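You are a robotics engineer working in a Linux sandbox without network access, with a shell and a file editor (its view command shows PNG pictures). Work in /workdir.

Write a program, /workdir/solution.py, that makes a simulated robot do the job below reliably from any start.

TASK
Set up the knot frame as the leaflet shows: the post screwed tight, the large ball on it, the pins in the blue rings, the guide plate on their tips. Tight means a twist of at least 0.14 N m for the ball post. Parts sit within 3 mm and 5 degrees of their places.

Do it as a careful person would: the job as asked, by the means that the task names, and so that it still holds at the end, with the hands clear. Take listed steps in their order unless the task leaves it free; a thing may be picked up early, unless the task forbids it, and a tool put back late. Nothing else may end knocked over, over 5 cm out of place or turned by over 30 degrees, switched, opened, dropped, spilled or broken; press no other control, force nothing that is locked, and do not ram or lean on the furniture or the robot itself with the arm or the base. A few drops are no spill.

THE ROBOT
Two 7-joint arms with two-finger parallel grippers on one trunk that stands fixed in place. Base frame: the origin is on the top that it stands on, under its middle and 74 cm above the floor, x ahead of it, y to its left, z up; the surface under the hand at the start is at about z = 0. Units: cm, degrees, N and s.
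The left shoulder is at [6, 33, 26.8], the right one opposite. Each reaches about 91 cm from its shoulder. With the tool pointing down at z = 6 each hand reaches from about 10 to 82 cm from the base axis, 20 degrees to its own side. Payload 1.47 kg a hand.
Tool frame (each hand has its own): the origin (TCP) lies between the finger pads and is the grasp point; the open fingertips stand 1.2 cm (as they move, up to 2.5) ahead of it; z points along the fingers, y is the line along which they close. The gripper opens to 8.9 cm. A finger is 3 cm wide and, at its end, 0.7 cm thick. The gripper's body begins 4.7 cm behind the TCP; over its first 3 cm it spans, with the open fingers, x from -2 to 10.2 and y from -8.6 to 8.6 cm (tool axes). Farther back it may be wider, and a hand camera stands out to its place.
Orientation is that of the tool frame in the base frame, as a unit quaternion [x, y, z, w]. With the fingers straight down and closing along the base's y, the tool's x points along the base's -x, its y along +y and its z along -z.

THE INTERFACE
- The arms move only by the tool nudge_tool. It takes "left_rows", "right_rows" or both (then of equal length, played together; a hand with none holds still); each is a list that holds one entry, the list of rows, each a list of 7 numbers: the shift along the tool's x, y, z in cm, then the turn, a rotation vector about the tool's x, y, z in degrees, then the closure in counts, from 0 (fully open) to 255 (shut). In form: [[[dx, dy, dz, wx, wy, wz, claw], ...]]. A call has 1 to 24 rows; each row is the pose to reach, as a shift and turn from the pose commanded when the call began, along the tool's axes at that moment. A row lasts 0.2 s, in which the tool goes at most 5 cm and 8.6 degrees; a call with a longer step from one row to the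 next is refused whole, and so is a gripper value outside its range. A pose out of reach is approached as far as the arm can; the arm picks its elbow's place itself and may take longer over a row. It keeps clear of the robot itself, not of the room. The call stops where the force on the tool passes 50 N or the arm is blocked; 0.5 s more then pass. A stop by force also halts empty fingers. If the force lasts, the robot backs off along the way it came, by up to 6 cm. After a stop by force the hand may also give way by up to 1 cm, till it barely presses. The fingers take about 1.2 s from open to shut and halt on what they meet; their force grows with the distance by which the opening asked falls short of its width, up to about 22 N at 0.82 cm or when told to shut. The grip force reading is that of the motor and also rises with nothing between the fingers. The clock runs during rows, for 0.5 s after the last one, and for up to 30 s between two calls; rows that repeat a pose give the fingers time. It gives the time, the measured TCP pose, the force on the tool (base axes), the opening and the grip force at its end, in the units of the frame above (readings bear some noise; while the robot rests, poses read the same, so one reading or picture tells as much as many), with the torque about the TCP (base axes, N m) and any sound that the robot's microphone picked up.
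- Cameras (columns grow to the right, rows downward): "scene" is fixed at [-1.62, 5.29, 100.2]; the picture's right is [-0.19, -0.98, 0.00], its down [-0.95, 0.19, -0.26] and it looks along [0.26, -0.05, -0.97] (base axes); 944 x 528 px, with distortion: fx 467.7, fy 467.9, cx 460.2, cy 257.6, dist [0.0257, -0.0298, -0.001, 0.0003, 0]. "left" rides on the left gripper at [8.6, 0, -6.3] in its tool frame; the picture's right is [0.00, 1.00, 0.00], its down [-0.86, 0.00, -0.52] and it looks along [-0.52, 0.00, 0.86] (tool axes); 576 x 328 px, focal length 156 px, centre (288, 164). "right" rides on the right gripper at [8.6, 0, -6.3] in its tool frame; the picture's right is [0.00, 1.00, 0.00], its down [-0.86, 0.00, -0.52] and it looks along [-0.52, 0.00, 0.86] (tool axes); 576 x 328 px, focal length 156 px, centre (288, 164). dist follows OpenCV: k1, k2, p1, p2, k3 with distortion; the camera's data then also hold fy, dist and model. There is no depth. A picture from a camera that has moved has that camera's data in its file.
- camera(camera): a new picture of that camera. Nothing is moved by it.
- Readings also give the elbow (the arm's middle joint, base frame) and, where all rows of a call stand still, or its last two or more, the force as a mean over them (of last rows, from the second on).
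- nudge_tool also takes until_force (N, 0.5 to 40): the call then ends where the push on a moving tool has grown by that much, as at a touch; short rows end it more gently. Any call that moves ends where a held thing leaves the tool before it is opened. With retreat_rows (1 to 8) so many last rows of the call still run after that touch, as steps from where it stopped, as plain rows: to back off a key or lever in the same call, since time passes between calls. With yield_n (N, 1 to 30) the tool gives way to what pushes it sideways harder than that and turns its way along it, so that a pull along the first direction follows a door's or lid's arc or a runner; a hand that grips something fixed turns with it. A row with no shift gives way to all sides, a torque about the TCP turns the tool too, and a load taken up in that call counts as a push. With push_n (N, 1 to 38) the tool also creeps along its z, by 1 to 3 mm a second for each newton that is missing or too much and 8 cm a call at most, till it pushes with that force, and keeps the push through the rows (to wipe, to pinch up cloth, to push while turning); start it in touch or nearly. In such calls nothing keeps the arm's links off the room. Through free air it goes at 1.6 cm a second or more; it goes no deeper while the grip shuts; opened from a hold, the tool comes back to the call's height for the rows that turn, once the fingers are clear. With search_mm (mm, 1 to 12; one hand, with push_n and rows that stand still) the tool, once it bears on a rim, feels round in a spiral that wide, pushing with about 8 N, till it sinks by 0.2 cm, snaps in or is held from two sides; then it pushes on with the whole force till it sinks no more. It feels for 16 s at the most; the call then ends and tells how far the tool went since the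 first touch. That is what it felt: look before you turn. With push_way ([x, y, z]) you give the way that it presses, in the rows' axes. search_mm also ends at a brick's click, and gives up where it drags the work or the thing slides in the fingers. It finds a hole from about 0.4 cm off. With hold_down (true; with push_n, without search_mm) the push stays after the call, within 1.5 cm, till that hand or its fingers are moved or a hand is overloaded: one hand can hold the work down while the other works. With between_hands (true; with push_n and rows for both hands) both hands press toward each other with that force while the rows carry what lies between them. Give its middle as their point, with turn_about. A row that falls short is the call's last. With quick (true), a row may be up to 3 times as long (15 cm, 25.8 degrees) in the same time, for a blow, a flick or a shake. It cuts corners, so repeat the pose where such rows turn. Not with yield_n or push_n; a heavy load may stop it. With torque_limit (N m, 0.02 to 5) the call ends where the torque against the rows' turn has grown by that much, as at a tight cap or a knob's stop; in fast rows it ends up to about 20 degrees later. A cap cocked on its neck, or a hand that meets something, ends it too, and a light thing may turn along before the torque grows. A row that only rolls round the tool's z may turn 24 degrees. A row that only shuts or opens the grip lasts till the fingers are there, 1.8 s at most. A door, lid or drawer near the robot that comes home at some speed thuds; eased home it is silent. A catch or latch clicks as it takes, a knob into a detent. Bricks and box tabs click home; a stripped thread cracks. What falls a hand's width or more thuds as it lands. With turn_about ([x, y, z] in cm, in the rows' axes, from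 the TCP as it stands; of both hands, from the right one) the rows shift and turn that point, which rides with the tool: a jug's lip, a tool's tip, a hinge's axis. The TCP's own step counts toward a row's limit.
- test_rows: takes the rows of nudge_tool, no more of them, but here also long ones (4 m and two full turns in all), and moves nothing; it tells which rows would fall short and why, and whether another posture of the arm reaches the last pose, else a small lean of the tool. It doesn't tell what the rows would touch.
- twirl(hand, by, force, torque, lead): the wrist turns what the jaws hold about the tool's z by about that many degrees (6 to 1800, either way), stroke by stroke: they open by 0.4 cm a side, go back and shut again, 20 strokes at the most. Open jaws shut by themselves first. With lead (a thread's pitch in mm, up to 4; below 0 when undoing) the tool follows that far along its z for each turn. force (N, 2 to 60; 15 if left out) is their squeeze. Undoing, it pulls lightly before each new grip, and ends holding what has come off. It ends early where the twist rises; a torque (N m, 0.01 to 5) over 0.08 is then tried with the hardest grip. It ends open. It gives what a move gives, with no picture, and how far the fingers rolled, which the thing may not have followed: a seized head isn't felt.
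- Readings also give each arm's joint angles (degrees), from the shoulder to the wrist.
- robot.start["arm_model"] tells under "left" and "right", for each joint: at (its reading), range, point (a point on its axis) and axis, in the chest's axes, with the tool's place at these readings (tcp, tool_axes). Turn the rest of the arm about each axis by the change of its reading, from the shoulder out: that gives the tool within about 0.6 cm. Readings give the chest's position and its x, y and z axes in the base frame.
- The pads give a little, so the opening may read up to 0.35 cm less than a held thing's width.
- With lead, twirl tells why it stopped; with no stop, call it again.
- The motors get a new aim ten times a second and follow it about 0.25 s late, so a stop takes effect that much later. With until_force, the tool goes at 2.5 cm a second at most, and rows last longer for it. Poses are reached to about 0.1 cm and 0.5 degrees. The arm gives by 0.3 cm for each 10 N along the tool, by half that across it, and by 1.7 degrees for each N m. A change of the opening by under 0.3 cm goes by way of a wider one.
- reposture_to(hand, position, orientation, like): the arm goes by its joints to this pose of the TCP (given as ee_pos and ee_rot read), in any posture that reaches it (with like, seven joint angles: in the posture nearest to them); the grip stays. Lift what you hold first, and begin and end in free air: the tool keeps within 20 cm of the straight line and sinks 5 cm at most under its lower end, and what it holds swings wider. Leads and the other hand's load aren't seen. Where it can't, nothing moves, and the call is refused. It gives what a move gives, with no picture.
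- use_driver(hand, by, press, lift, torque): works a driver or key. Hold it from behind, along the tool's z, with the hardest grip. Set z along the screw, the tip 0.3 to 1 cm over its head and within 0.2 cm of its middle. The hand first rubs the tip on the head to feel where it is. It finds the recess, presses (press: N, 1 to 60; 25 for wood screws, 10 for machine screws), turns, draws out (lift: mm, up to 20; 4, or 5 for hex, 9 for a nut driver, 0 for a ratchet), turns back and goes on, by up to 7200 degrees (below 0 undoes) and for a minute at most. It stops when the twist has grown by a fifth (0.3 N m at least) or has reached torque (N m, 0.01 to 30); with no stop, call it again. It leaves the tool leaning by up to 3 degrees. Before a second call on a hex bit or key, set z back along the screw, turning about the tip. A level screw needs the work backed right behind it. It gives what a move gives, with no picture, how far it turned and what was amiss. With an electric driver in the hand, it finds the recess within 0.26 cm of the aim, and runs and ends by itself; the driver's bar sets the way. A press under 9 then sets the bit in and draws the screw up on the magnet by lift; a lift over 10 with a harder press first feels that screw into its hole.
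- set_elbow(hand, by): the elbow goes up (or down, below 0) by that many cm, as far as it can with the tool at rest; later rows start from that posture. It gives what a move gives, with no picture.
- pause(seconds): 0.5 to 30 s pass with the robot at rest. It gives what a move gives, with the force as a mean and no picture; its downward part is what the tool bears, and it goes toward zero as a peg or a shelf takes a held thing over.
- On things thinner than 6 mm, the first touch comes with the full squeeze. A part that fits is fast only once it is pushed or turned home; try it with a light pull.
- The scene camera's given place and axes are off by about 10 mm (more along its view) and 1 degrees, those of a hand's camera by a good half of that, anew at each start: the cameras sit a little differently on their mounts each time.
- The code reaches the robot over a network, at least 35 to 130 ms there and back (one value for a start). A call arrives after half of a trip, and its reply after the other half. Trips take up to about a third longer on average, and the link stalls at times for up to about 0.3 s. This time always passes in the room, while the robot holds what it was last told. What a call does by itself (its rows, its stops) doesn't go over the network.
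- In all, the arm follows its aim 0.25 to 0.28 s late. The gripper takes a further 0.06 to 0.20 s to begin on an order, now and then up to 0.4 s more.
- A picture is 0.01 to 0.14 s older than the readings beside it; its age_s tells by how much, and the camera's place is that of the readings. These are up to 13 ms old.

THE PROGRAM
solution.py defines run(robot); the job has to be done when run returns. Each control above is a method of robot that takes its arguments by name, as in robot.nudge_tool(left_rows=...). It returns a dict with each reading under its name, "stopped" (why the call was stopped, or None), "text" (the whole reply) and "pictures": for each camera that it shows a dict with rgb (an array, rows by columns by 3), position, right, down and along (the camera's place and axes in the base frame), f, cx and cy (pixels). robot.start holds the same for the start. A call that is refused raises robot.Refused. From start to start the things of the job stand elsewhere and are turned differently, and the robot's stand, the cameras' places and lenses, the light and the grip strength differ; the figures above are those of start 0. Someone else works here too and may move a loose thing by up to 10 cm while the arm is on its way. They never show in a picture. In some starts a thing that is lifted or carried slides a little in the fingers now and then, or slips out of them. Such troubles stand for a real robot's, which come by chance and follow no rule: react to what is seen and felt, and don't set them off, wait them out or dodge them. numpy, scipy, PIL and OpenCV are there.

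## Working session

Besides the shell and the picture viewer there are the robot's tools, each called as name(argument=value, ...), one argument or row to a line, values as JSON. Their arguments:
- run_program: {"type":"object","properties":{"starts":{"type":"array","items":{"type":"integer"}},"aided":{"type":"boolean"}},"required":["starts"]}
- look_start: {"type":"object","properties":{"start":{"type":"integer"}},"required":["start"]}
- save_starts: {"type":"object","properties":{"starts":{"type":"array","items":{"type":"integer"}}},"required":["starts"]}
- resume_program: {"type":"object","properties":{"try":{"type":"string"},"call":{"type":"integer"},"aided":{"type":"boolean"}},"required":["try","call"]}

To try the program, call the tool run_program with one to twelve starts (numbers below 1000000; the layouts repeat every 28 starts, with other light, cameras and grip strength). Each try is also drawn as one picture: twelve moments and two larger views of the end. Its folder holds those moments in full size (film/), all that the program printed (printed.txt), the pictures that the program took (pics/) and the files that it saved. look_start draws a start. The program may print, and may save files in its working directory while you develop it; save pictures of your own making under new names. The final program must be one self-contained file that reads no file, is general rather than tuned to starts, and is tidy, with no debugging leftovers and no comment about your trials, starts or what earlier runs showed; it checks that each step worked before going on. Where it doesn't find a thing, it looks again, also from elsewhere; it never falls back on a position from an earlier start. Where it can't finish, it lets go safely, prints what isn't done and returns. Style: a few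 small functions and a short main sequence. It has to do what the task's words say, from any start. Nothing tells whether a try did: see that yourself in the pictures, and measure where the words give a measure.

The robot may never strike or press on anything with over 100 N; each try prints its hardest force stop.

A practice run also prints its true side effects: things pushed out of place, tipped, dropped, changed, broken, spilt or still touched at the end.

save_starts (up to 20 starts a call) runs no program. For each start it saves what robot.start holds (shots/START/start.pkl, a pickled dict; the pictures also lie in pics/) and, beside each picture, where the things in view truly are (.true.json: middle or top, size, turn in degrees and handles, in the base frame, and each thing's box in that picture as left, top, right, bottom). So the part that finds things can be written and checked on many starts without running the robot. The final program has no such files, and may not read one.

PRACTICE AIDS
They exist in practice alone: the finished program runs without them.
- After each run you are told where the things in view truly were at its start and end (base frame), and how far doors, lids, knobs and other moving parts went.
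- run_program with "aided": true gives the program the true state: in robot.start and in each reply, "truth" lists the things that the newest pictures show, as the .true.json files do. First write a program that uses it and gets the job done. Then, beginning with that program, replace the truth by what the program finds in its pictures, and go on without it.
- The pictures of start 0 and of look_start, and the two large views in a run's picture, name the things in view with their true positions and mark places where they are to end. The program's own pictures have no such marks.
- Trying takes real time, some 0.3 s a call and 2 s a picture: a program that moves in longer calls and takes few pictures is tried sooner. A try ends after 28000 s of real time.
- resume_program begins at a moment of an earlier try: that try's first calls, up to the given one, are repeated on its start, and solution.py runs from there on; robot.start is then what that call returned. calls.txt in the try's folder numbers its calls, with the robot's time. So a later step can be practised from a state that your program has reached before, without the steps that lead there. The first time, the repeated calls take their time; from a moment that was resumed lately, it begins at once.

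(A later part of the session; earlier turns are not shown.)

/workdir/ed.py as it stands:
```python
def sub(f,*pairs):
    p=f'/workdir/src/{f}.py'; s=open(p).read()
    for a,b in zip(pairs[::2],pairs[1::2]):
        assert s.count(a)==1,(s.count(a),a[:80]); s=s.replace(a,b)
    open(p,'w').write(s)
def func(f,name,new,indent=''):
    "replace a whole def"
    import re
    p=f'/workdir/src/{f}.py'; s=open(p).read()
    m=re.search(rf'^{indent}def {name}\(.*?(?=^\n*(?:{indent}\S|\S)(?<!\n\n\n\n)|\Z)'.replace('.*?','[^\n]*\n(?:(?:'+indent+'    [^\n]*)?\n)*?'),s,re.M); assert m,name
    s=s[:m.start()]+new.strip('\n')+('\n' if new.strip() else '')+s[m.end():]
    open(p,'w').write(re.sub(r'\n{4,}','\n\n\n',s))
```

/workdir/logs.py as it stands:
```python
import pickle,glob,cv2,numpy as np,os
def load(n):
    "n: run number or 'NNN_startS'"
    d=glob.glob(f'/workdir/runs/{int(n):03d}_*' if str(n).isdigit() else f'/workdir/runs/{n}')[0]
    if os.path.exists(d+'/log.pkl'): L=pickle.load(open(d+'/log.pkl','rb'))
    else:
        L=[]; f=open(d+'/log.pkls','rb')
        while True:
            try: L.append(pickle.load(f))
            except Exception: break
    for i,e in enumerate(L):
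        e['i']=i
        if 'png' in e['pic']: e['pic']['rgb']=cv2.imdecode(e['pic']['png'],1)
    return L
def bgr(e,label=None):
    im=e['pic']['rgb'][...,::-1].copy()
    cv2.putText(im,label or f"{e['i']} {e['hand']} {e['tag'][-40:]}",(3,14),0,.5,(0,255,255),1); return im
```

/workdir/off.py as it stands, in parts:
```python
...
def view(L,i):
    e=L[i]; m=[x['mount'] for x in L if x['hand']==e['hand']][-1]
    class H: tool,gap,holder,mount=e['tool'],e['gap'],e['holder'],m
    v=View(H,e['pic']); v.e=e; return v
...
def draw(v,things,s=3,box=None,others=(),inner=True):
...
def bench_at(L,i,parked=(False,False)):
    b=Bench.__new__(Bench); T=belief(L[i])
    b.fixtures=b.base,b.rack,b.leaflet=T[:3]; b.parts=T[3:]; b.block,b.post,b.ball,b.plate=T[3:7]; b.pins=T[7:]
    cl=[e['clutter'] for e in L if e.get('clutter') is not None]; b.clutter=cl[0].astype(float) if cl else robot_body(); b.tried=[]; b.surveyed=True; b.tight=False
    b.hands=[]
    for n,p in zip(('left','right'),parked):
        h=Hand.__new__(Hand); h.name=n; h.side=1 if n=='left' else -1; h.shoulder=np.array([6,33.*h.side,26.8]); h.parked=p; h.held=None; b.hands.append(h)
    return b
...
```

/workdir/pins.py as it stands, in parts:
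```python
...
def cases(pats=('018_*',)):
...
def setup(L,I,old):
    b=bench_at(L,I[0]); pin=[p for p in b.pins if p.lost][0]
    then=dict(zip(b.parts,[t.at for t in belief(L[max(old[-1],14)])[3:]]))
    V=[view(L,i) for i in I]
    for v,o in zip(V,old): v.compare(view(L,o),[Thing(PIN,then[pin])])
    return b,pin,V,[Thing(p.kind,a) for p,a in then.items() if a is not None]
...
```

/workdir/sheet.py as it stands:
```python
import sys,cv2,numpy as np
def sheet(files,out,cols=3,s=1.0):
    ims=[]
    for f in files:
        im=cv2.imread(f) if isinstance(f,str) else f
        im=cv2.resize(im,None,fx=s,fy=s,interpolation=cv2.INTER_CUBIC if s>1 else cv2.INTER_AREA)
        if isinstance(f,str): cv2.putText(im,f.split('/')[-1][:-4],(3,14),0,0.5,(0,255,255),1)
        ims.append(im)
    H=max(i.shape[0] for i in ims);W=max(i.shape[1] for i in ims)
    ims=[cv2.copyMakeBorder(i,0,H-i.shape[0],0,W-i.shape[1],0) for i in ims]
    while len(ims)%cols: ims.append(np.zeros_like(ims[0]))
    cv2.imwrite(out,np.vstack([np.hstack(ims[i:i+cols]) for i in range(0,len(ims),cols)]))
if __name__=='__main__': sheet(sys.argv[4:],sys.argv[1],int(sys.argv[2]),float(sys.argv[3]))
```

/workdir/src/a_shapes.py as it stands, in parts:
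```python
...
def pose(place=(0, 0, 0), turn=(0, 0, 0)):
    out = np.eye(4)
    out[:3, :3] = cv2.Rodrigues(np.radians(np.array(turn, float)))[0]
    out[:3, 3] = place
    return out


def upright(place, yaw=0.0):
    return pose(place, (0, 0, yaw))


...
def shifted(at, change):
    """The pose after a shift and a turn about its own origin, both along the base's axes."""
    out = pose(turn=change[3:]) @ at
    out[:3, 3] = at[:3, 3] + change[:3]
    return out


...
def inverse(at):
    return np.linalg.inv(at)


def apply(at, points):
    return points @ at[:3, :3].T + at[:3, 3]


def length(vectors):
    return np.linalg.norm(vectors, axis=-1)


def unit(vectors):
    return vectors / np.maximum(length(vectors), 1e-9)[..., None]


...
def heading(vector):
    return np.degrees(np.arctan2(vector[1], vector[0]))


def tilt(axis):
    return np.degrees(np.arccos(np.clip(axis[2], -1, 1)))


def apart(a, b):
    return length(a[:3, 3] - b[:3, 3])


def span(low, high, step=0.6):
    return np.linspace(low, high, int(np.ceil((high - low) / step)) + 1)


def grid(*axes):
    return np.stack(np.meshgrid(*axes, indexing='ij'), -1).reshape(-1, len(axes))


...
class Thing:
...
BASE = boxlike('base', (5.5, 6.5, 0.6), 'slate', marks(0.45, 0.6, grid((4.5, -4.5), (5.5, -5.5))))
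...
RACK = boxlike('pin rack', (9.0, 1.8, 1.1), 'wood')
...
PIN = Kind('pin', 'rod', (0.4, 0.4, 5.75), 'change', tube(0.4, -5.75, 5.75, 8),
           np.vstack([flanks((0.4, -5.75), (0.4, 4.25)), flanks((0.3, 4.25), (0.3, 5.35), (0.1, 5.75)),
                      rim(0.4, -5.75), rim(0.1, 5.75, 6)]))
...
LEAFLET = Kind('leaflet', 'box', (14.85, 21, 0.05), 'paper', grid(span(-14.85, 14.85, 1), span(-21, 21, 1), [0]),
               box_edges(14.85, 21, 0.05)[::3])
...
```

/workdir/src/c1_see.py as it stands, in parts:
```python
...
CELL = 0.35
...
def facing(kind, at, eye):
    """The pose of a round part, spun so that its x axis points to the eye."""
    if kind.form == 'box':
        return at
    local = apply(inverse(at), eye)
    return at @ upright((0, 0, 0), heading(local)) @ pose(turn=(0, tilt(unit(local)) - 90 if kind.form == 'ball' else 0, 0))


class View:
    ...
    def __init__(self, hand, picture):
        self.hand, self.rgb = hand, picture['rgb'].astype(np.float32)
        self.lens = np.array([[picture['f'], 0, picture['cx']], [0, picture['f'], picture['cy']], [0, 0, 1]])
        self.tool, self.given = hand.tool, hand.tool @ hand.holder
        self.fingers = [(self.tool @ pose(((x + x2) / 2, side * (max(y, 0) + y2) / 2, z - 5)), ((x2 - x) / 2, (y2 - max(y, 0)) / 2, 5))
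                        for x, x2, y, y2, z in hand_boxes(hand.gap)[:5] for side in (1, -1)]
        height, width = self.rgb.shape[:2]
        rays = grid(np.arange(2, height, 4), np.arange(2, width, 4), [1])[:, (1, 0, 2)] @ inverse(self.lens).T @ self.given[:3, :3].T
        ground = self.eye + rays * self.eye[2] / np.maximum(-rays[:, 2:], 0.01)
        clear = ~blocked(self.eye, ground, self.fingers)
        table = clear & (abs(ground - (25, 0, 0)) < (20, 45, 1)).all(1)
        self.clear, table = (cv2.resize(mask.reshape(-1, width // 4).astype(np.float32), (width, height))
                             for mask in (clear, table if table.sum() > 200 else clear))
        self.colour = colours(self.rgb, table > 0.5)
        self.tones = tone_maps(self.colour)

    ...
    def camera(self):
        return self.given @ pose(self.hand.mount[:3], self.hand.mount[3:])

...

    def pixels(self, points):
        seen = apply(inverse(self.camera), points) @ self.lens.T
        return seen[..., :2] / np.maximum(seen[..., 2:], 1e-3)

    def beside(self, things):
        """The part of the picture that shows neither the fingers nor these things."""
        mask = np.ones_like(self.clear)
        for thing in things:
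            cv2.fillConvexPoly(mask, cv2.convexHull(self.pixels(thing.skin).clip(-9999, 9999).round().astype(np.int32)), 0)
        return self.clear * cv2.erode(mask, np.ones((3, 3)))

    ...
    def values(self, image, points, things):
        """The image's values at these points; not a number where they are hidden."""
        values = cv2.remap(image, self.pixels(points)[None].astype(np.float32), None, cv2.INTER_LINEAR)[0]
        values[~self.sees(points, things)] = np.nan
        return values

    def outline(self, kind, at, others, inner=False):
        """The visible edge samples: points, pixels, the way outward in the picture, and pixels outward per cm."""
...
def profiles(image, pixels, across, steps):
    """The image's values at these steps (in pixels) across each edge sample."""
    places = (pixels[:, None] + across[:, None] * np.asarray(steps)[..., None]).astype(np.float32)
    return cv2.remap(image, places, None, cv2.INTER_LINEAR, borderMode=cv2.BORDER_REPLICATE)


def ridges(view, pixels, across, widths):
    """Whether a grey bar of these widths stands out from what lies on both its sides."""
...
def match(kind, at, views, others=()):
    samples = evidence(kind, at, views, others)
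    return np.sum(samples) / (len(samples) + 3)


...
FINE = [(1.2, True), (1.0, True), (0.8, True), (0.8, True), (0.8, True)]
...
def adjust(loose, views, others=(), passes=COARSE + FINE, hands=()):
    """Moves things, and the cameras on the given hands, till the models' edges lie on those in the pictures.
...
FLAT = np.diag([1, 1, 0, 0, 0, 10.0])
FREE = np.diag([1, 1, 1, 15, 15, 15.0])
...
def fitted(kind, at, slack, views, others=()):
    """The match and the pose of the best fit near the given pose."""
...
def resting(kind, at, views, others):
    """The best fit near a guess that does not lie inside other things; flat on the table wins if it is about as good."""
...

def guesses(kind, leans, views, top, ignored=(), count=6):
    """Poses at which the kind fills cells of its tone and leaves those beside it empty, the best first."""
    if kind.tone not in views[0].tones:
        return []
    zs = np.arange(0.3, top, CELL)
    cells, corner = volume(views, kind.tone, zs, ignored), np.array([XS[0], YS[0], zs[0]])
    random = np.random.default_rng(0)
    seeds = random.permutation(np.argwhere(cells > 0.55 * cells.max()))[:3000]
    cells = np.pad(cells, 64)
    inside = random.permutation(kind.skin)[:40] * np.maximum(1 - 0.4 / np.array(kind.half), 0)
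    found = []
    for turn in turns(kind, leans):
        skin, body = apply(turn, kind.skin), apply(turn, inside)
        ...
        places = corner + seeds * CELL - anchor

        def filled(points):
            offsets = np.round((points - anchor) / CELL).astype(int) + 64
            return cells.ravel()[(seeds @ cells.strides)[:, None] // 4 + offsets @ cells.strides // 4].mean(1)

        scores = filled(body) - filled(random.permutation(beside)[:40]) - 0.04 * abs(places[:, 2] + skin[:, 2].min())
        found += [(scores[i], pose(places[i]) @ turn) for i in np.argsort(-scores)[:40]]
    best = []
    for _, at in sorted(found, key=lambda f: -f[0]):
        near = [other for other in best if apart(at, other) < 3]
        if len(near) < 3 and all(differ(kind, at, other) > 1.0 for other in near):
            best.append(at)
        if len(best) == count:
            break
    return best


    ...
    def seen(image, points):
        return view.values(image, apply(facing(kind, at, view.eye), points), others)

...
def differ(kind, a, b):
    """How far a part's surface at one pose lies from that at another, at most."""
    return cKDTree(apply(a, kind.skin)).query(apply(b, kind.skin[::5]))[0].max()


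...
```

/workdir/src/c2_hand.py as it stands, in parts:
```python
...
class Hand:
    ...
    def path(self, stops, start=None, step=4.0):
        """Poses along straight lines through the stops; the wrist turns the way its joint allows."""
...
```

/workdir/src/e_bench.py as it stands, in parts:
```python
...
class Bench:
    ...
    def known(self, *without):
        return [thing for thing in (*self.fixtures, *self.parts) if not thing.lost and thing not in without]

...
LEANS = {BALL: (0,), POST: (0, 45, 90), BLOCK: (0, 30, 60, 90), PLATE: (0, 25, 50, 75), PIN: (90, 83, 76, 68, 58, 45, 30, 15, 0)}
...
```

View /workdir/v/a.png

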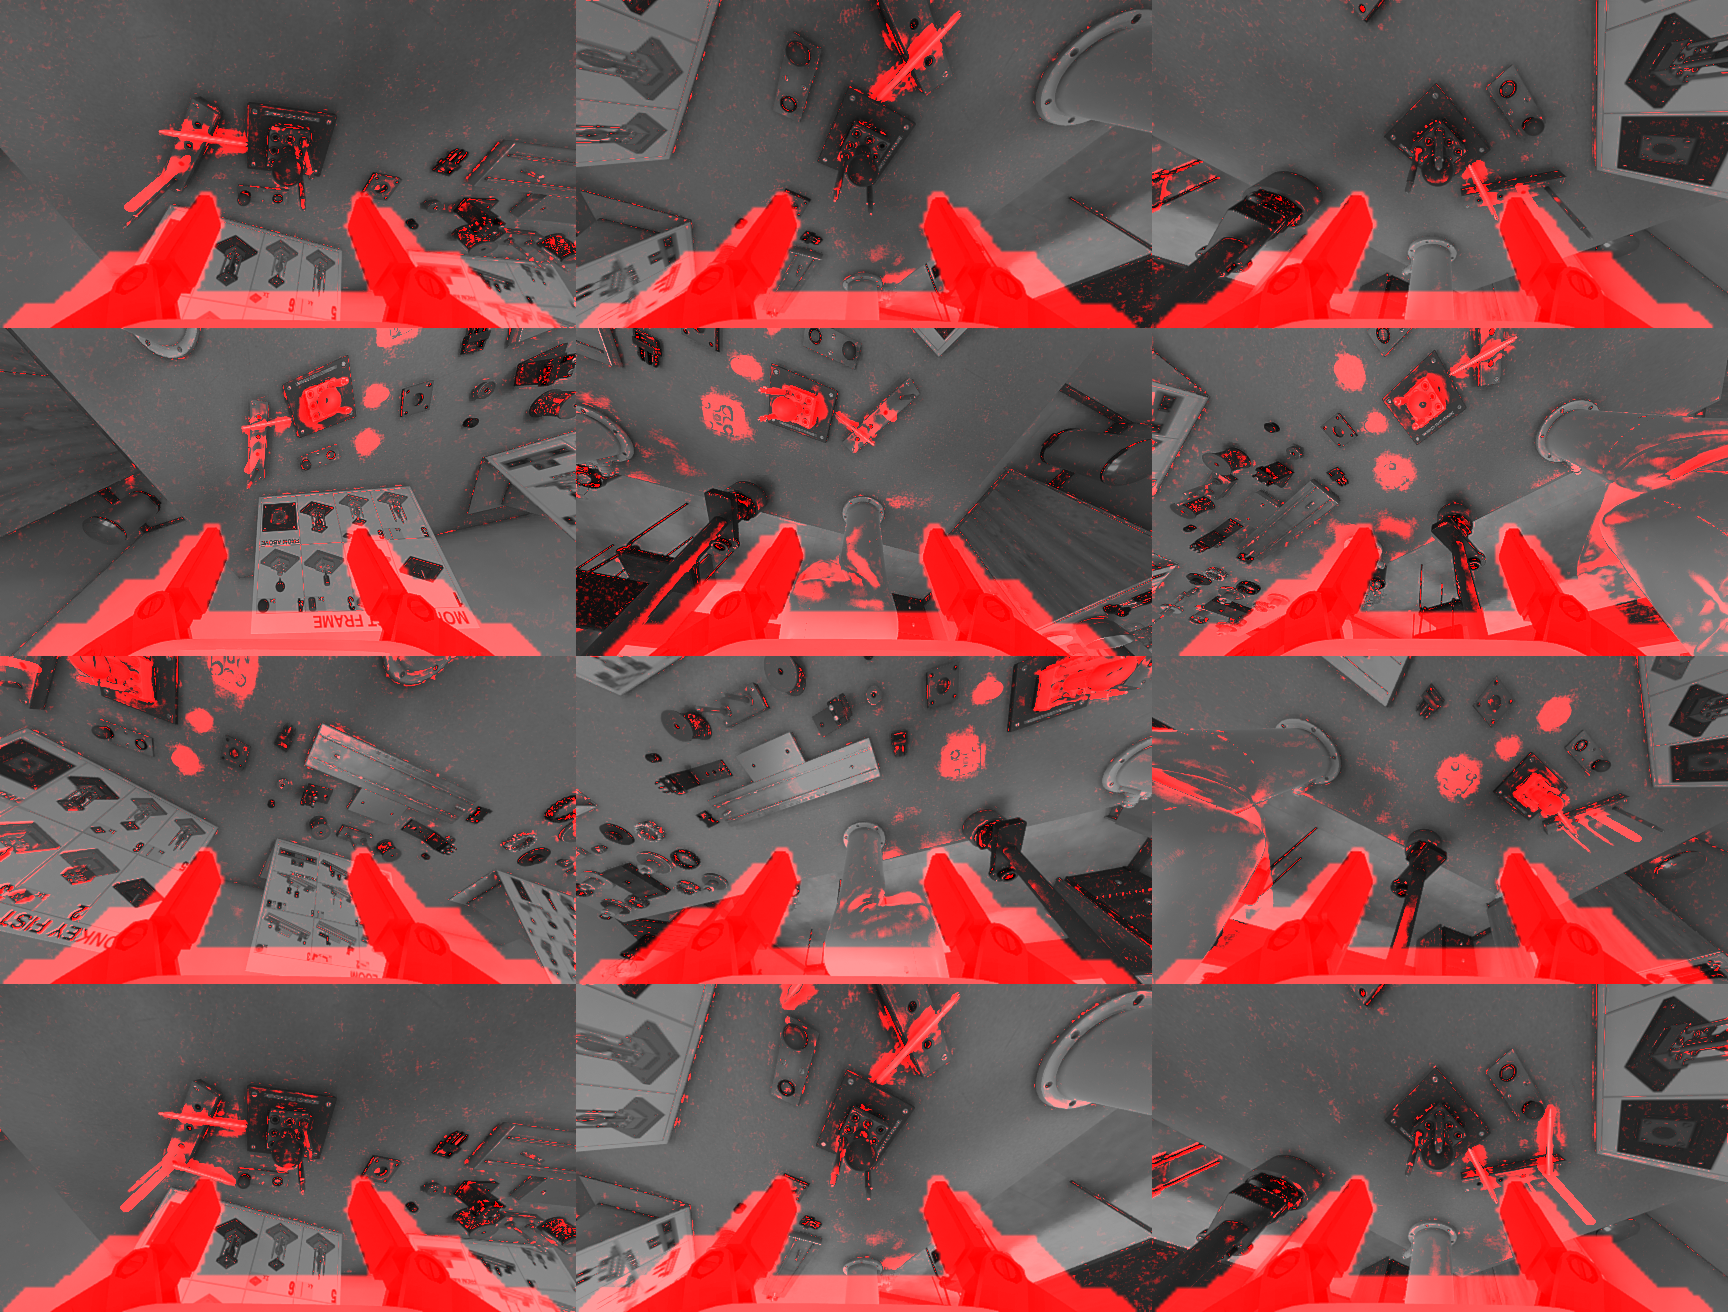

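```bash
cd /workdir && cat > t26.py <<'E'
from pins import *
import pickle
C=[]
for n,L,I,old,tr in cases():
    b,pin,V,gh=setup(L,I,old); known=b.known(pin)
    T=[]
    for t in tr:
        c=[upright(t['centre'],y)@pose(turn=(0,t['tilt'],0)) for y in range(0,360,3)]
        best=max(c,key=lambda a:match(PIN,a,V,known)); T.append(fitted(PIN,best,FREE/4,V,known))
    moved=[g for g in gh if min(apart(g.at,k.at) for k in known if k.kind is g.kind)>.5] if 1 else []
    moved+=[k for k in known if k.kind not in(BASE,RACK,LEAFLET) and min(apart(g.at,k.at) for g in gh if k.kind is g.kind)>.5]
    out=[]
    for ign in([*gh,*(o for o in known if o not in(b.base,b.block))],moved):
        G=guesses(PIN,LEANS[PIN],V,14,ign,20)
        d=[min(differ(PIN,g,a) for s,a in T) for g in G]; k=[i for i,x in enumerate(d) if x<2.5]
        out.append((k[0],round(d[k[0]],1)) if k else None)
    print(n,I,[round(s,2) for s,a in T],out)
E
time python3 t26.py 2>&1 | sed 's/np.float64//g'
```

```text
018_start13 [68, 69, 70] [np.float32(0.96)] [(0, (1.7)), (0, (0.9))]
018_start13 [88, 89, 90] [np.float32(0.94)] [(0, (1.0)), (0, (1.0))]
018_start13 [108, 109, 110] [np.float32(0.95)] [(11, (0.8)), (1, (1.5))]
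018_start13 [114, 115, 116] [np.float32(0.94)] [None, (16, (1.2))]
018_start13 [120, 121, 122] [np.float32(0.88)] [None, None]
018_start13 [171, 172, 173] [np.float32(0.95), np.float32(0.95)] [None, (0, (0.5))]
018_start13 [177, 178, 179] [np.float32(0.95), np.float32(0.9)] [None, (11, (0.6))]
018_start13 [183, 184, 185] [np.float32(0.88), np.float32(0.97)] [None, None]
018_start5 [626, 627, 628] [np.float32(0.93)] [None, (1, (1.6))]
018_start5 [629, 630, 631] [np.float32(0.96)] [(8, (2.0)), None]
018_start5 [635, 636, 637] [np.float32(0.96)] [None, None]
018_start5 [647, 648, 649] [np.float32(0.91), np.float32(0.93)] [(0, (0.8)), (0, (0.7))]
018_start5 [710, 711, 712] [np.float32(0.92), np.float32(0.92)] [(0, (1.2)), (2, (0.8))]
018_start7 [76, 77, 78] [np.float32(0.94)] [(0, (1.0)), (1, (2.0))]
018_start7 [90, 91, 92] [np.float32(0.93)] [(2, (1.7)), (4, (0.8))]
018_start7 [140, 141, 142] [np.float32(0.96), np.float32(0.89)] [None, None]
018_start7 [146, 147, 148] [np.float32(0.84), np.float32(0.85)] [None, None]
018_start9 [60, 61, 62] [np.float32(0.93)] [(0, (1.7)), (0, (2.1))]
real	0m52.590s
user	0m52.058s
sys	0m0.780s
```

```bash
cd /workdir && python3 - <<'E'
from ed import *
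sub('c1_see','''    if kind.tone not in views[0].tones:
        return []
    zs = np.arange(0.3, top, CELL)''','''    zs = np.arange(0.3, top, CELL)''',
'''    best = []
    for _, at in sorted(found, key=lambda f: -f[0]):
        near = [other for other in best if apart(at, other) < 3]
        if len(near) < 3 and all(differ(kind, at, other) > 1.0 for other in near):
            best.append(at)
        if len(best) == count:
            break
    return best
''','''    return distinct(kind, found)


def distinct(kind, found):
    """The six best of these scored poses that are not alike."""
    best = []
    for _, at in sorted(found, key=lambda f: -f[0]):
        near = [other for other in best if apart(at, other) < 3]
        if len(best) < 6 and len(near) < 3 and all(differ(kind, at, other) > 1.0 for other in near):
            best.append(at)
    return best


def strokes(view, others):
    """The longest straight pieces of new grey bars in a picture, each as the rays to both its ends."""
    ends = cv2.createLineSegmentDetector(scale=1.5).detect(view.rgb.mean(2).astype(np.uint8))[0].reshape(-1, 2, 2)
    ends, side = np.repeat(ends, 3, 0), np.tile((0, 0.5, 1), len(ends))[:, None]
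    across = unit(ends[:, 1] - ends[:, 0])[:, ::-1] * (1, -1)
    widths = PIN.width * view.lens[0, 0] * np.maximum(-view.rays(ends.mean(1))[:, 2:], 0) / (view.eye[2] - 1.5)
    ends = ends + (across * widths * (side - 0.5))[:, None]
    free, samples = view.beside(others), np.linspace(ends[:, 0], ends[:, 1], 7)
    share = np.mean([ridges(view, pixels + across * widths / 2, across, widths[:, 0]) * profiles(free, pixels, across, [0])[:, 0]
                     for pixels in samples], 0)
    return view.rays(ends[np.argsort(-share ** 3 * length(ends[:, 1] - ends[:, 0]) * (widths[:, 0] > 1.5))[:30]])


def pin_guesses(views, others):
    """Poses of a pin along lines that two views agree on, or that one view sees on the table."""
    pieces, found = [(view.eye, rays) for view in views for rays in strokes(view, [t for t in others if t.kind is PIN])], []
    planes = [(0.4 * Z, Z)] + [(eye, np.cross(*rays)) for eye, rays in pieces]
    for (eye, rays), (point, normal) in product(pieces, planes):
        a, b = eye + rays * ((point - eye) @ normal / (rays @ normal + 1e-9))[:, None]
        if 2.5 < length(b - a) < 12.5 and 0 < min(a[2], b[2]) < 6:
            at = upright((a + b) / 2, heading(b - a)) @ pose(turn=(0, tilt(unit(b - a)), 0))
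            found.append((match(PIN, at, views, others), at))
    return distinct(PIN, found)
''','''def guesses(kind, leans, views, top, ignored=(), count=6):''','''def guesses(kind, leans, views, top, ignored=()):''',
'''        rays = grid(np.arange(2, height, 4), np.arange(2, width, 4), [1])[:, (1, 0, 2)] @ inverse(self.lens).T @ self.given[:3, :3].T
''','''        rays = self.rays(grid(np.arange(2, height, 4), np.arange(2, width, 4))[:, ::-1])
''','''    def pixels(self, points):''','''    def rays(self, pixels):
        return np.insert(pixels, 2, 1, -1) @ inverse(self.lens).T @ self.camera[:3, :3].T

    def pixels(self, points):''')
E
cat > t26.py <<'E'
from pins import *
import pickle
for n,L,I,old,tr in cases():
    b,pin,V,gh=setup(L,I,old); known=b.known(pin); t0=time.time()
    G=pin_guesses(V,known); t1=time.time(); F=[resting(PIN,g,V,known) for g in G]
    print(n,I,' '.join(f"{s:.2f}({min(length(a[:3,3]-t['centre']) for t in tr):.1f})" for s,a in F),f'{t1-t0:.1f}s {time.time()-t1:.1f}s')
E
time python3 t26.py 2>&1
```

```text
018_start13 [68, 69, 70] 0.73(0.5) 0.80(0.8) 0.87(0.2) 0.55(1.3) 0.76(0.4) 0.85(0.7) 1.4s 0.9s
018_start13 [88, 89, 90] 0.76(0.6) 0.82(1.1) 0.62(0.7) 0.61(2.0) 0.51(7.4) 0.40(5.8) 2.1s 0.9s
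018_start13 [108, 109, 110] 0.82(1.4) 0.80(0.6) 0.59(1.8) 0.77(1.5) 0.60(1.7) 0.49(2.3) 1.7s 1.0s
018_start13 [114, 115, 116] 0.48(1.1) 0.38(2.5) 0.42(3.4) 0.38(2.7) 0.49(11.1) 0.65(14.5) 1.0s 0.9s
018_start13 [120, 121, 122] -0.87(10.1) 0.47(18.0) 0.43(3.5) 0.04(15.3) 0.03(15.1) 0.19(14.6) 0.5s 0.9s
018_start13 [171, 172, 173] 0.75(1.0) 0.47(2.7) 0.43(3.6) 0.44(4.9) 0.76(0.3) 0.78(0.7) 1.8s 1.0s
018_start13 [177, 178, 179] 0.61(2.0) 0.70(1.1) 0.82(0.8) 0.40(2.9) 0.81(1.2) 0.62(2.1) 1.4s 0.9s
018_start13 [183, 184, 185] 0.59(2.8) 0.86(6.0) 0.88(1.3) 0.87(10.8) 0.69(2.0) 0.56(4.2) 0.5s 0.8s
018_start5 [626, 627, 628] 0.82(0.1) 0.70(0.8) 0.67(0.5) -1.04(1.4) 0.37(1.1) 0.08(2.0) 1.7s 0.8s
018_start5 [629, 630, 631] -0.77(1.5) -0.08(1.5) 0.03(1.3) 0.27(0.7) 0.28(0.8) -0.03(5.2) 1.6s 0.8s
018_start5 [635, 636, 637] 0.59(0.7) 0.85(0.2) 0.87(2.4) 0.90(121.8) 0.84(7.3) 0.88(10.9) 0.9s 0.8s
018_start5 [647, 648, 649] 0.91(0.1) 0.85(0.3) 0.86(0.7) 0.91(0.1) 0.88(0.1) 0.79(0.3) 3.0s 0.9s
018_start5 [710, 711, 712] 0.91(0.3) 0.86(0.3) 0.92(0.1) 0.92(0.1) 0.77(0.2) 0.89(0.2) 3.2s 0.9s
018_start7 [76, 77, 78] 0.97(0.1) 0.83(1.1) 0.81(2.0) 0.92(0.3) 0.82(2.0) 0.77(2.7) 1.5s 0.9s
018_start7 [90, 91, 92] 0.89(0.3) 0.88(0.3) 0.86(0.3) 0.53(46.3) 0.61(6.4) 0.59(42.6) 0.8s 0.8s
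018_start7 [140, 141, 142] 0.88(0.2) 0.93(0.0) 0.86(0.3) 0.90(5.1) 0.72(11.2) 0.88(5.2) 1.5s 0.9s
018_start7 [146, 147, 148] 0.87(5.4) 0.10(4.9) 0.80(0.3) 0.34(3.2) 0.84(0.5) -0.07(2.1) 1.1s 0.8s
018_start9 [60, 61, 62] 0.94(0.1) 0.88(0.4) 0.93(0.1) 0.94(0.2) 0.94(0.0) 0.88(0.3) 1.6s 0.9s
real	0m52.847s
user	0m51.777s
sys	0m0.819s
```

```bash
cd /workdir && cat > strips.py <<'E'
from off import *
import glob,os,pickle
def near_cases(pats=('017_*','018_*')):
  for d in sorted(sum((glob.glob('runs/'+p) for p in pats),[])):
    n=os.path.basename(d); L=load(n); G=[];cur=[]; seen=set()
    for e in L:
        if e['tag'].endswith('search orbit') and e['tool'][2,3]<17.5:
            if cur and (e['i']!=cur[-1]+1 or len(cur)==3): G.append(cur); cur=[]
            cur.append(e['i'])
    if cur: G.append(cur)
    for I in G:
        c=np.mean([L[i]['tool'][:3,3] for i in I],0)
        tr=[t for i in I for t in L[i]['truth'] if t['name']=='frame pin' and 5<t['tilt']<170 and length((c-t['centre'])[:2])<5]
        if not tr or tuple(np.round(tr[0]['centre'])) in seen: continue
        t=tr[0]; seen.add(tuple(np.round(t['centre'])))
        V=[view(L,i) for i in I]; b=bench_at(L,I[0]); known=[k for k in b.known() if k.kind is not PIN or k.at[2,2]>.999]
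        cs=[upright(t['centre'],y)@pose(turn=(0,t['tilt'],0)) for y in range(0,360,2)]
        best=max(cs,key=lambda a:match(PIN,a,V,known)); tt=Thing(PIN,best); adjust({tt:FREE/4},V,known,FINE+FINE)
        a=tt.at.copy(); a[:3,3]+=a[:3,2]*((t['centre']-a[:3,3])@a[:3,2])
        yield n,I,V,known,a,t
def strip(v,a,img,T=np.arange(-8,8.01,.05),U=np.arange(-1,1.01,.05)):
    P=apply(facing(PIN,a,v.eye),grid([0],U,T))
    return cv2.remap(img,v.pixels(P).reshape(len(U),len(T),2).astype(np.float32),None,cv2.INTER_CUBIC)
if __name__=='__main__':
    rows=[]
    for n,I,V,known,a,t in near_cases():
        r=[np.clip(strip(v,a,v.rgb)[...,::-1],0,255).astype(np.uint8) for v in V]; r+=[r[0]*0]*(3-len(r))
        for x in r: x[:5,[45,275]]=(0,255,0)
        rows.append(np.hstack(r)); print(n,I,t['centre'],t['tilt'],round(match(PIN,a,V,known),2))
    cv2.imwrite('v/a.png',cv2.resize(np.vstack(rows),None,fx=1.8,fy=1.8))
E
python3 strips.py
```

```text
017_start4 [84, 85, 86] [21.6, 9.1, 1.0] 97 0.93
017_start6 [96, 97] [9.9, -9.1, 0.4] 90 0.92
018_start13 [71, 72, 73] [32.4, -16.7, 1.6] 90 0.95
018_start13 [91, 92, 93] [33.0, -20.8, 1.6] 104 0.9
018_start13 [111, 112, 113] [28.3, -22.8, 2.5] 68 0.9
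018_start13 [174, 175, 176] [39.9, -24.9, 1.6] 104 0.94
018_start5 [650] [29.4, -17.4, 0.4] 90 0.87
018_start5 [713] [29.4, -17.5, 0.4] 90 0.9
018_start7 [79, 80, 81] [9.6, 15.0, 0.4] 90 0.96
018_start7 [93, 94, 95] [35.2, 20.1, 0.4] 90 0.93
018_start7 [113, 114, 115] [22.4, -4.6, 0.4] 90 0.93
018_start7 [125, 126, 127] [22.5, -4.3, 0.4] 90 0.97
018_start7 [178, 179, 180] [36.8, 3.3, 0.4] 90 0.94
018_start7 [226, 227, 228] [36.4, 3.5, 0.4] 90 0.92
```

View /workdir/v/a.png

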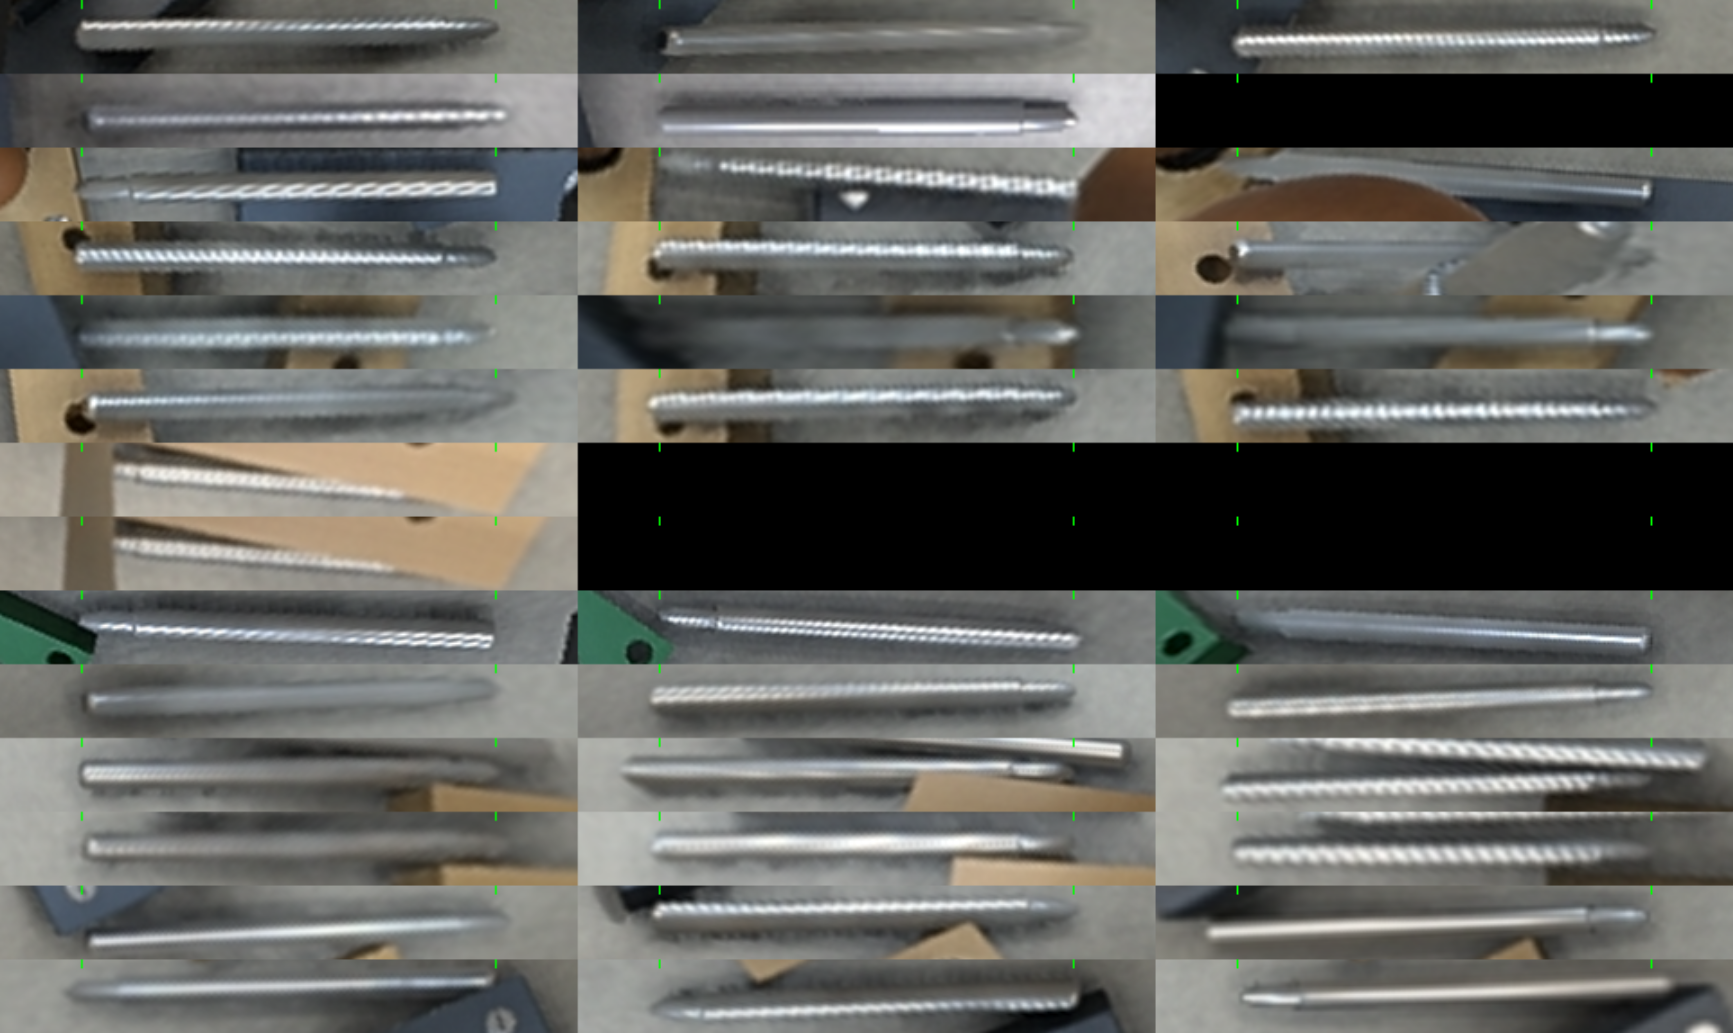

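```bash
cd /workdir && cat > t27.py <<'E'
import off
from strips import *
import pickle
C=list(near_cases()); rng=np.random.default_rng(0)
def eo(view, kind, at, others, window, fine):
    points, pixels, across, slopes = view.outline(kind, at, others, inner=fine)
    if not len(points):
        return points, slopes, np.zeros(0), np.zeros(0)
    steps = np.arange(-2.5 * window - 0.5, 2.5 * window + 0.6, 0.5)
    def G(px):
        v=profiles(view.rgb, px, across, steps); return length(v[:,2:]-v[:,:-2])
    a=G(pixels); b=G(pixels-across*W*length(slopes)[:,None])
    strength=F(a,b); steps=steps[1:-1]
    strength = strength * np.exp(-0.5 * (steps / window) ** 2)
    total = strength.sum(1) + 1e-9
    return points, slopes, strength @ steps / total, total / (total + 2)
orig=off.edge_offsets
S=[[shifted(c[4],np.r_[rng.normal(0,.25,3),rng.normal(0,2.5,3)]) for k in range(6)] for c in C]
for name,W,F in(('orig',0,0),('prod',.8,lambda a,b:(a*b/300)**1.5),('min',.8,lambda a,b:(np.minimum(a,b)/12)**3),('min.75',.75,lambda a,b:(np.minimum(a,b)/12)**3),('sat',.8,lambda a,b:(np.minimum(a,20)*np.minimum(b,20)/150)**2)):
    off.edge_offsets=orig if name=='orig' else eo; R=[]
    for (n,I,V,known,a,t),ss in zip(C,S):
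        if len(V)<2: continue
        r=[]
        for s in ss:
            tt=Thing(PIN,s); adjust({tt:FREE/2},V,known,[(3,True),(3,True),(2,True),(2,True),(1.5,True)]+FINE); d=tt.at[:3,3]-t['centre']; d-=tt.at[:3,2]*(d@tt.at[:3,2])
            r.append((length(d),abs(abs(tilt(tt.at[:3,2])-90)-abs(t['tilt']-90)),(heading(tt.at[:3,2])-heading(a[:3,2])+180)%360-180,match(PIN,tt.at,V,known)))
        r=np.array(r); r[:,2]=abs(r[:,2]-np.median(r[:,2])); R.append(r)
    R=np.array(R); print(name,'mean',R.mean((0,1)),'90%',np.percentile(R.reshape(-1,4),90,0)); print('   ',R[...,0].mean(1)); print('   ',R[...,1].mean(1))
E
time python3 t27.py
```

```text
orig mean [0.41 2.13 0.88 0.91] 90% [0.66 4.27 2.26 0.95]
    [0.25 0.37 0.35 0.34 0.08 0.53 0.27 0.31 0.56 0.73 0.6  0.6 ]
    [1.84 1.47 2.27 0.83 0.57 2.43 2.86 2.37 3.07 3.82 1.02 3.  ]
prod mean [0.46 2.93 0.8  0.91] 90% [0.75 5.22 2.02 0.95]
    [0.27 0.36 0.2  0.44 0.09 0.72 0.24 0.5  0.61 0.73 0.74 0.63]
    [3.17 2.78 3.35 1.99 0.88 4.63 2.34 2.87 4.96 3.4  1.13 3.63]
min mean [0.43 2.85 0.64 0.91] 90% [0.72 6.27 1.48 0.95]
    [0.16 0.31 0.13 0.43 0.11 0.55 0.24 0.7  0.61 0.62 0.7  0.6 ]
    [3.48 1.45 2.34 2.4  0.68 6.6  1.84 3.01 5.36 3.09 0.66 3.27]
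min.75 mean [0.38 2.61 0.5  0.92] 90% [0.74 5.57 1.3  0.95]
    [0.07 0.3  0.12 0.39 0.11 0.31 0.1  0.63 0.57 0.68 0.71 0.63]
    [2.47 0.93 2.32 3.05 0.78 4.83 1.17 2.68 5.95 4.31 0.59 2.28]
sat mean [0.46 2.46 0.71 0.92] 90% [0.74 5.2  1.69 0.95]
    [0.16 0.33 0.25 0.39 0.11 0.56 0.35 0.65 0.55 0.78 0.71 0.65]
    [3.38 1.71 1.88 2.14 0.56 5.15 1.35 2.75 5.54 2.57 0.29 2.22]
real	0m24.139s
user	0m22.711s
sys	0m1.251s
```

```bash
cd /workdir && cat > t28.py <<'E'
import off
from strips import *
C=list(near_cases()); ims=[]
for (n,I,V,known,a,t) in C:
    if len(V)<2: continue
    tt=Thing(PIN,a); adjust({tt:FREE/2},V,known,[(2,True),(1.5,True)]+FINE); d=tt.at[:3,3]-t['centre']; h=unit(np.cross(Z,a[:3,2]))
    a0=upright(t['centre'],heading(tt.at[:3,2]))@pose(turn=(0,t['tilt'],0)); t2=Thing(PIN,a0); adjust({t2:FLAT/2},V,known,[(2,True),(1.5,True)]+FINE)
    print(n,I,'side %.2f z %.2f tilt %.1f'%(d@h,d[2],tilt(tt.at[:3,2])-t['tilt']),'| flat side %.2f'%((t2.at[:3,3]-t['centre'])@h),'match %.2f %.2f'%(match(PIN,tt.at,V,known),match(PIN,t2.at,V,known)),V[0].e['hand'],V[0].hand.mount)
    if I[0] in(125,178,174): 
        t2.at[:3,3]=t['centre']; ims+=[draw(v,[t2],4,560) for v in V]
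sheet(ims,'v/a.png',3,.8)
E
python3 t28.py
```

```text
017_start4 [84, 85, 86] side -0.05 z -0.18 tilt 1.4 | flat side -0.07 match 0.94 0.92 left [-0.13  0.07  0.04 -0.94 -0.3   0.37]
017_start6 [96, 97] side 0.21 z -0.08 tilt 0.9 | flat side 0.25 match 0.91 0.88 left [ 0.45  0.02 -0.73  0.65  0.34  0.34]
018_start13 [71, 72, 73] side -0.14 z -0.17 tilt -4.5 | flat side -0.04 match 0.95 0.98 right [ 0.1   0.   -0.25  0.21 -0.39 -0.27]
018_start13 [91, 92, 93] side -0.09 z -0.03 tilt -0.3 | flat side -0.08 match 0.89 0.89 right [ 0.1   0.   -0.25  0.21 -0.39 -0.27]
018_start13 [111, 112, 113] side 0.05 z 0.04 tilt -1.2 | flat side 0.05 match 0.90 0.93 left [ 0.33  0.32  0.29 -0.2   0.04 -0.83]
018_start13 [174, 175, 176] side -0.04 z -0.52 tilt 2.3 | flat side -0.10 match 0.94 0.93 right [ 0.1   0.   -0.25  0.21 -0.39 -0.27]
018_start7 [79, 80, 81] side 0.02 z 0.09 tilt -0.4 | flat side -0.01 match 0.96 0.96 right [ 0.78  0.16  1.09 -0.61  0.25  0.05]
018_start7 [93, 94, 95] side -0.12 z -0.07 tilt -0.7 | flat side -0.08 match 0.93 0.92 left [-0.13  0.46  0.15 -0.35  0.61  0.28]
018_start7 [113, 114, 115] side 0.12 z -0.45 tilt -3.6 | flat side 0.12 match 0.90 0.90 left [-0.13  0.46  0.15 -0.35  0.61  0.28]
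018_start7 [125, 126, 127] side 0.05 z -0.53 tilt -2.1 | flat side -0.00 match 0.92 0.93 left [-0.13  0.46  0.15 -0.35  0.61  0.28]
018_start7 [178, 179, 180] side 0.12 z -0.61 tilt -1.6 | flat side -0.09 match 0.96 0.91 left [-0.13  0.46  0.15 -0.35  0.61  0.28]
018_start7 [226, 227, 228] side -0.24 z -0.56 tilt -2.1 | flat side 0.13 match 0.95 0.87 left [-0.13  0.46  0.15 -0.35  0.61  0.28]
```

View /workdir/v/a.png

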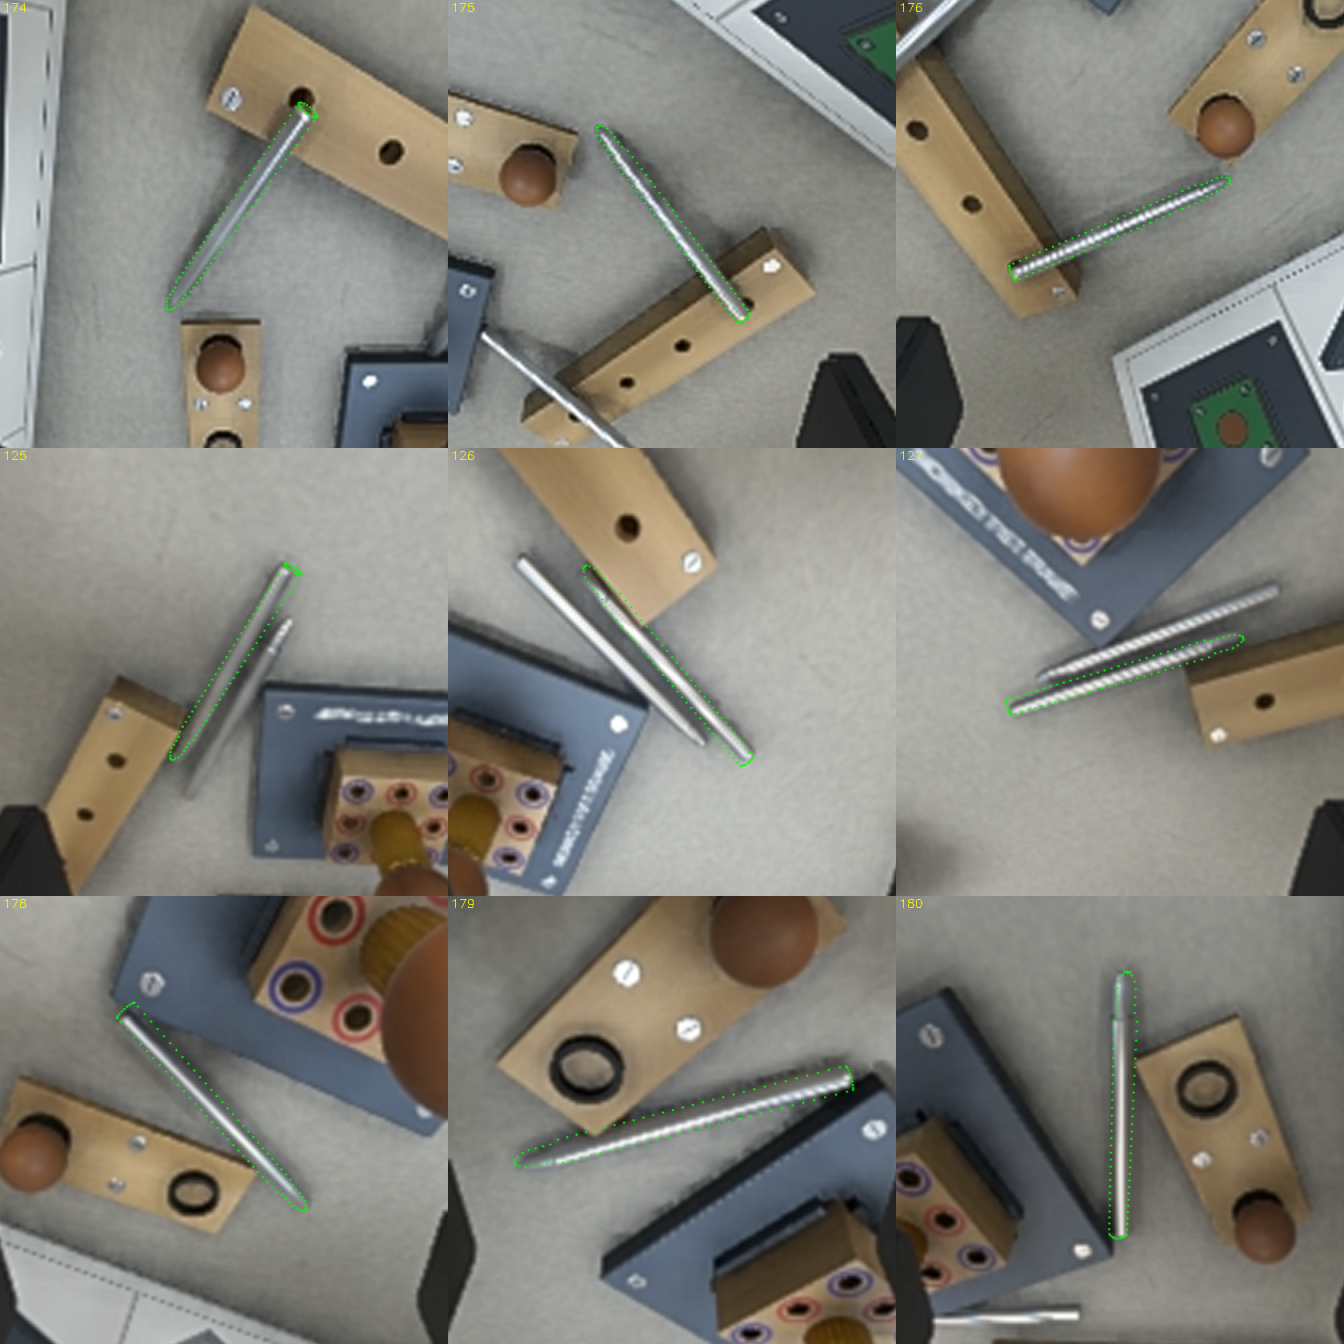

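```bash
cd /workdir && cat > t29.py <<'E'
import off
from strips import *
C=list(near_cases()); rng=np.random.default_rng(0)
SG=[1,1,-1,1,1,1,-1,-1,-1,1,1,1,1,-1]
T=np.arange(-80,81)/10
def steps(at,V,oth,x,us,k,cap,norm):
    E=0
    for v in V:
        P=apply(facing(PIN,at,v.eye),grid([x],us,T))
        c=v.values(v.colour,P,oth).reshape(len(us),len(T),3)
        g=np.zeros(len(T)); 
        if norm==0: m=c.mean(0); g[k:-k]=length(m[2*k:]-m[:-2*k])
        else: g[k:-k]=length(c[:,2*k:]-c[:,:-2*k]).mean(0)
        g=np.nan_to_num(g-np.nanmedian(g[40:120])) if np.isfinite(g[40:120]).any() else 0*T
        E=E+np.clip(g,0,cap)
    return E
def ends(E,w):
    S=np.arange(-15,16); out=[]
    for e in (E,E[::-1]):
        out.append(e[80-57+S]+w[0]*e[80+42+S]+w[1]*e[80+56+S]-w[2]*e[80-42+S])
    out=np.array(out); f,s=np.unravel_index(out.argmax(),out.shape)
    return (1-2*f),(1-2*f)*S[s]/10,out.max()-out[1-f].max()
F=[]
for (n,I,V,known,a,t),sg in zip(C,SG):
    if len(V)<2: continue
    for k in range(4):
        s=shifted(a,np.r_[rng.normal(0,.2,3),rng.normal(0,1.5,3)])@pose((0,0,rng.normal(0,1)))
        sc,f=resting(PIN,s,V,known); F.append((V,known,f,sg*np.sign(f[:3,2]@a[:3,2]),(t['centre']-f[:3,3])@f[:3,2]))
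print('before',np.round([f[4] for f in F],1))
res=[]
for x,us,k,cap,norm in product((0.3,0.15),(span(-.2,.2,.1),span(-.4,.4,.1)),(1,2),(.15,.3),(0,1)):
    Es=[steps(f,V,known,x,us,k,cap,norm) for V,known,f,sg,off_ in F]
    for w in((1,.5,0),(2,.5,0),(2,1,0),(2,0,0),(2,.5,1),(3,1,2)):
        r=np.array([(ends(E,w)[0]==f[3],abs(ends(E,w)[1]-f[4]),ends(E,w)[2]/cap) for E,f in zip(Es,F)])
        res.append((r[:,0].mean(),-np.percentile(r[:,1],90),x,len(us),k,cap,norm,w,np.percentile(r[:,2]*(2*r[:,0]-1),10)))
for r in sorted(res,reverse=True)[:14]: print(np.round(r[:2],2),r[2:8],round(r[8],2))
print(np.mean([r[0] for r in res]))
E
time python3 t29.py
```

```text
before [ 0.1  0.   0.1  0.2  0.1  0.1  0.1 -0.1  0.2  0.1  0.1  0.1  0.1  0.1  0.1  0.1  0.4  0.2  0.2  0.1 -0.1  0.2  0.3 -0.  -0.   0.7  0.4  0.5 -0.1 -0.1 -0.1 -0.  -0.9 -1.  -0.7  0.  -0.2 -0.2 -0.2
 -0.2  0.   0.8  0.8  0.9 -1.5 -1.  -0.7 -1. ]
[ 0.85 -1.54] (0.15, 9, 1, 0.3, 0, (1, 0.5, 0)) -0.05
[ 0.83 -1.56] (0.15, 9, 1, 0.15, 0, (1, 0.5, 0)) -0.24
[ 0.83 -1.61] (0.3, 9, 2, 0.3, 1, (1, 0.5, 0)) -0.15
[ 0.81 -1.59] (0.3, 9, 1, 0.3, 0, (1, 0.5, 0)) -0.12
[ 0.79 -1.59] (0.3, 9, 1, 0.15, 1, (1, 0.5, 0)) -0.29
[ 0.77 -1.55] (0.15, 9, 1, 0.15, 1, (1, 0.5, 0)) -0.26
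[ 0.77 -1.57] (0.3, 9, 1, 0.3, 1, (1, 0.5, 0)) -0.13
[ 0.77 -1.61] (0.3, 9, 1, 0.15, 0, (1, 0.5, 0)) -0.14
[ 0.75 -1.55] (0.3, 5, 1, 0.3, 0, (1, 0.5, 0)) -0.28
[ 0.75 -1.55] (0.15, 5, 1, 0.3, 0, (1, 0.5, 0)) -0.31
[ 0.75 -1.57] (0.15, 9, 1, 0.3, 1, (1, 0.5, 0)) -0.1
[ 0.75 -1.61] (0.15, 9, 2, 0.3, 1, (1, 0.5, 0)) -0.22
[ 0.71 -1.56] (0.3, 5, 1, 0.15, 0, (1, 0.5, 0)) -0.46
[ 0.71 -1.6 ] (0.3, 5, 2, 0.15, 1, (1, 0.5, 0)) -0.5
0.4235026041666667
real	0m34.681s
user	0m33.809s
sys	0m0.945s
```

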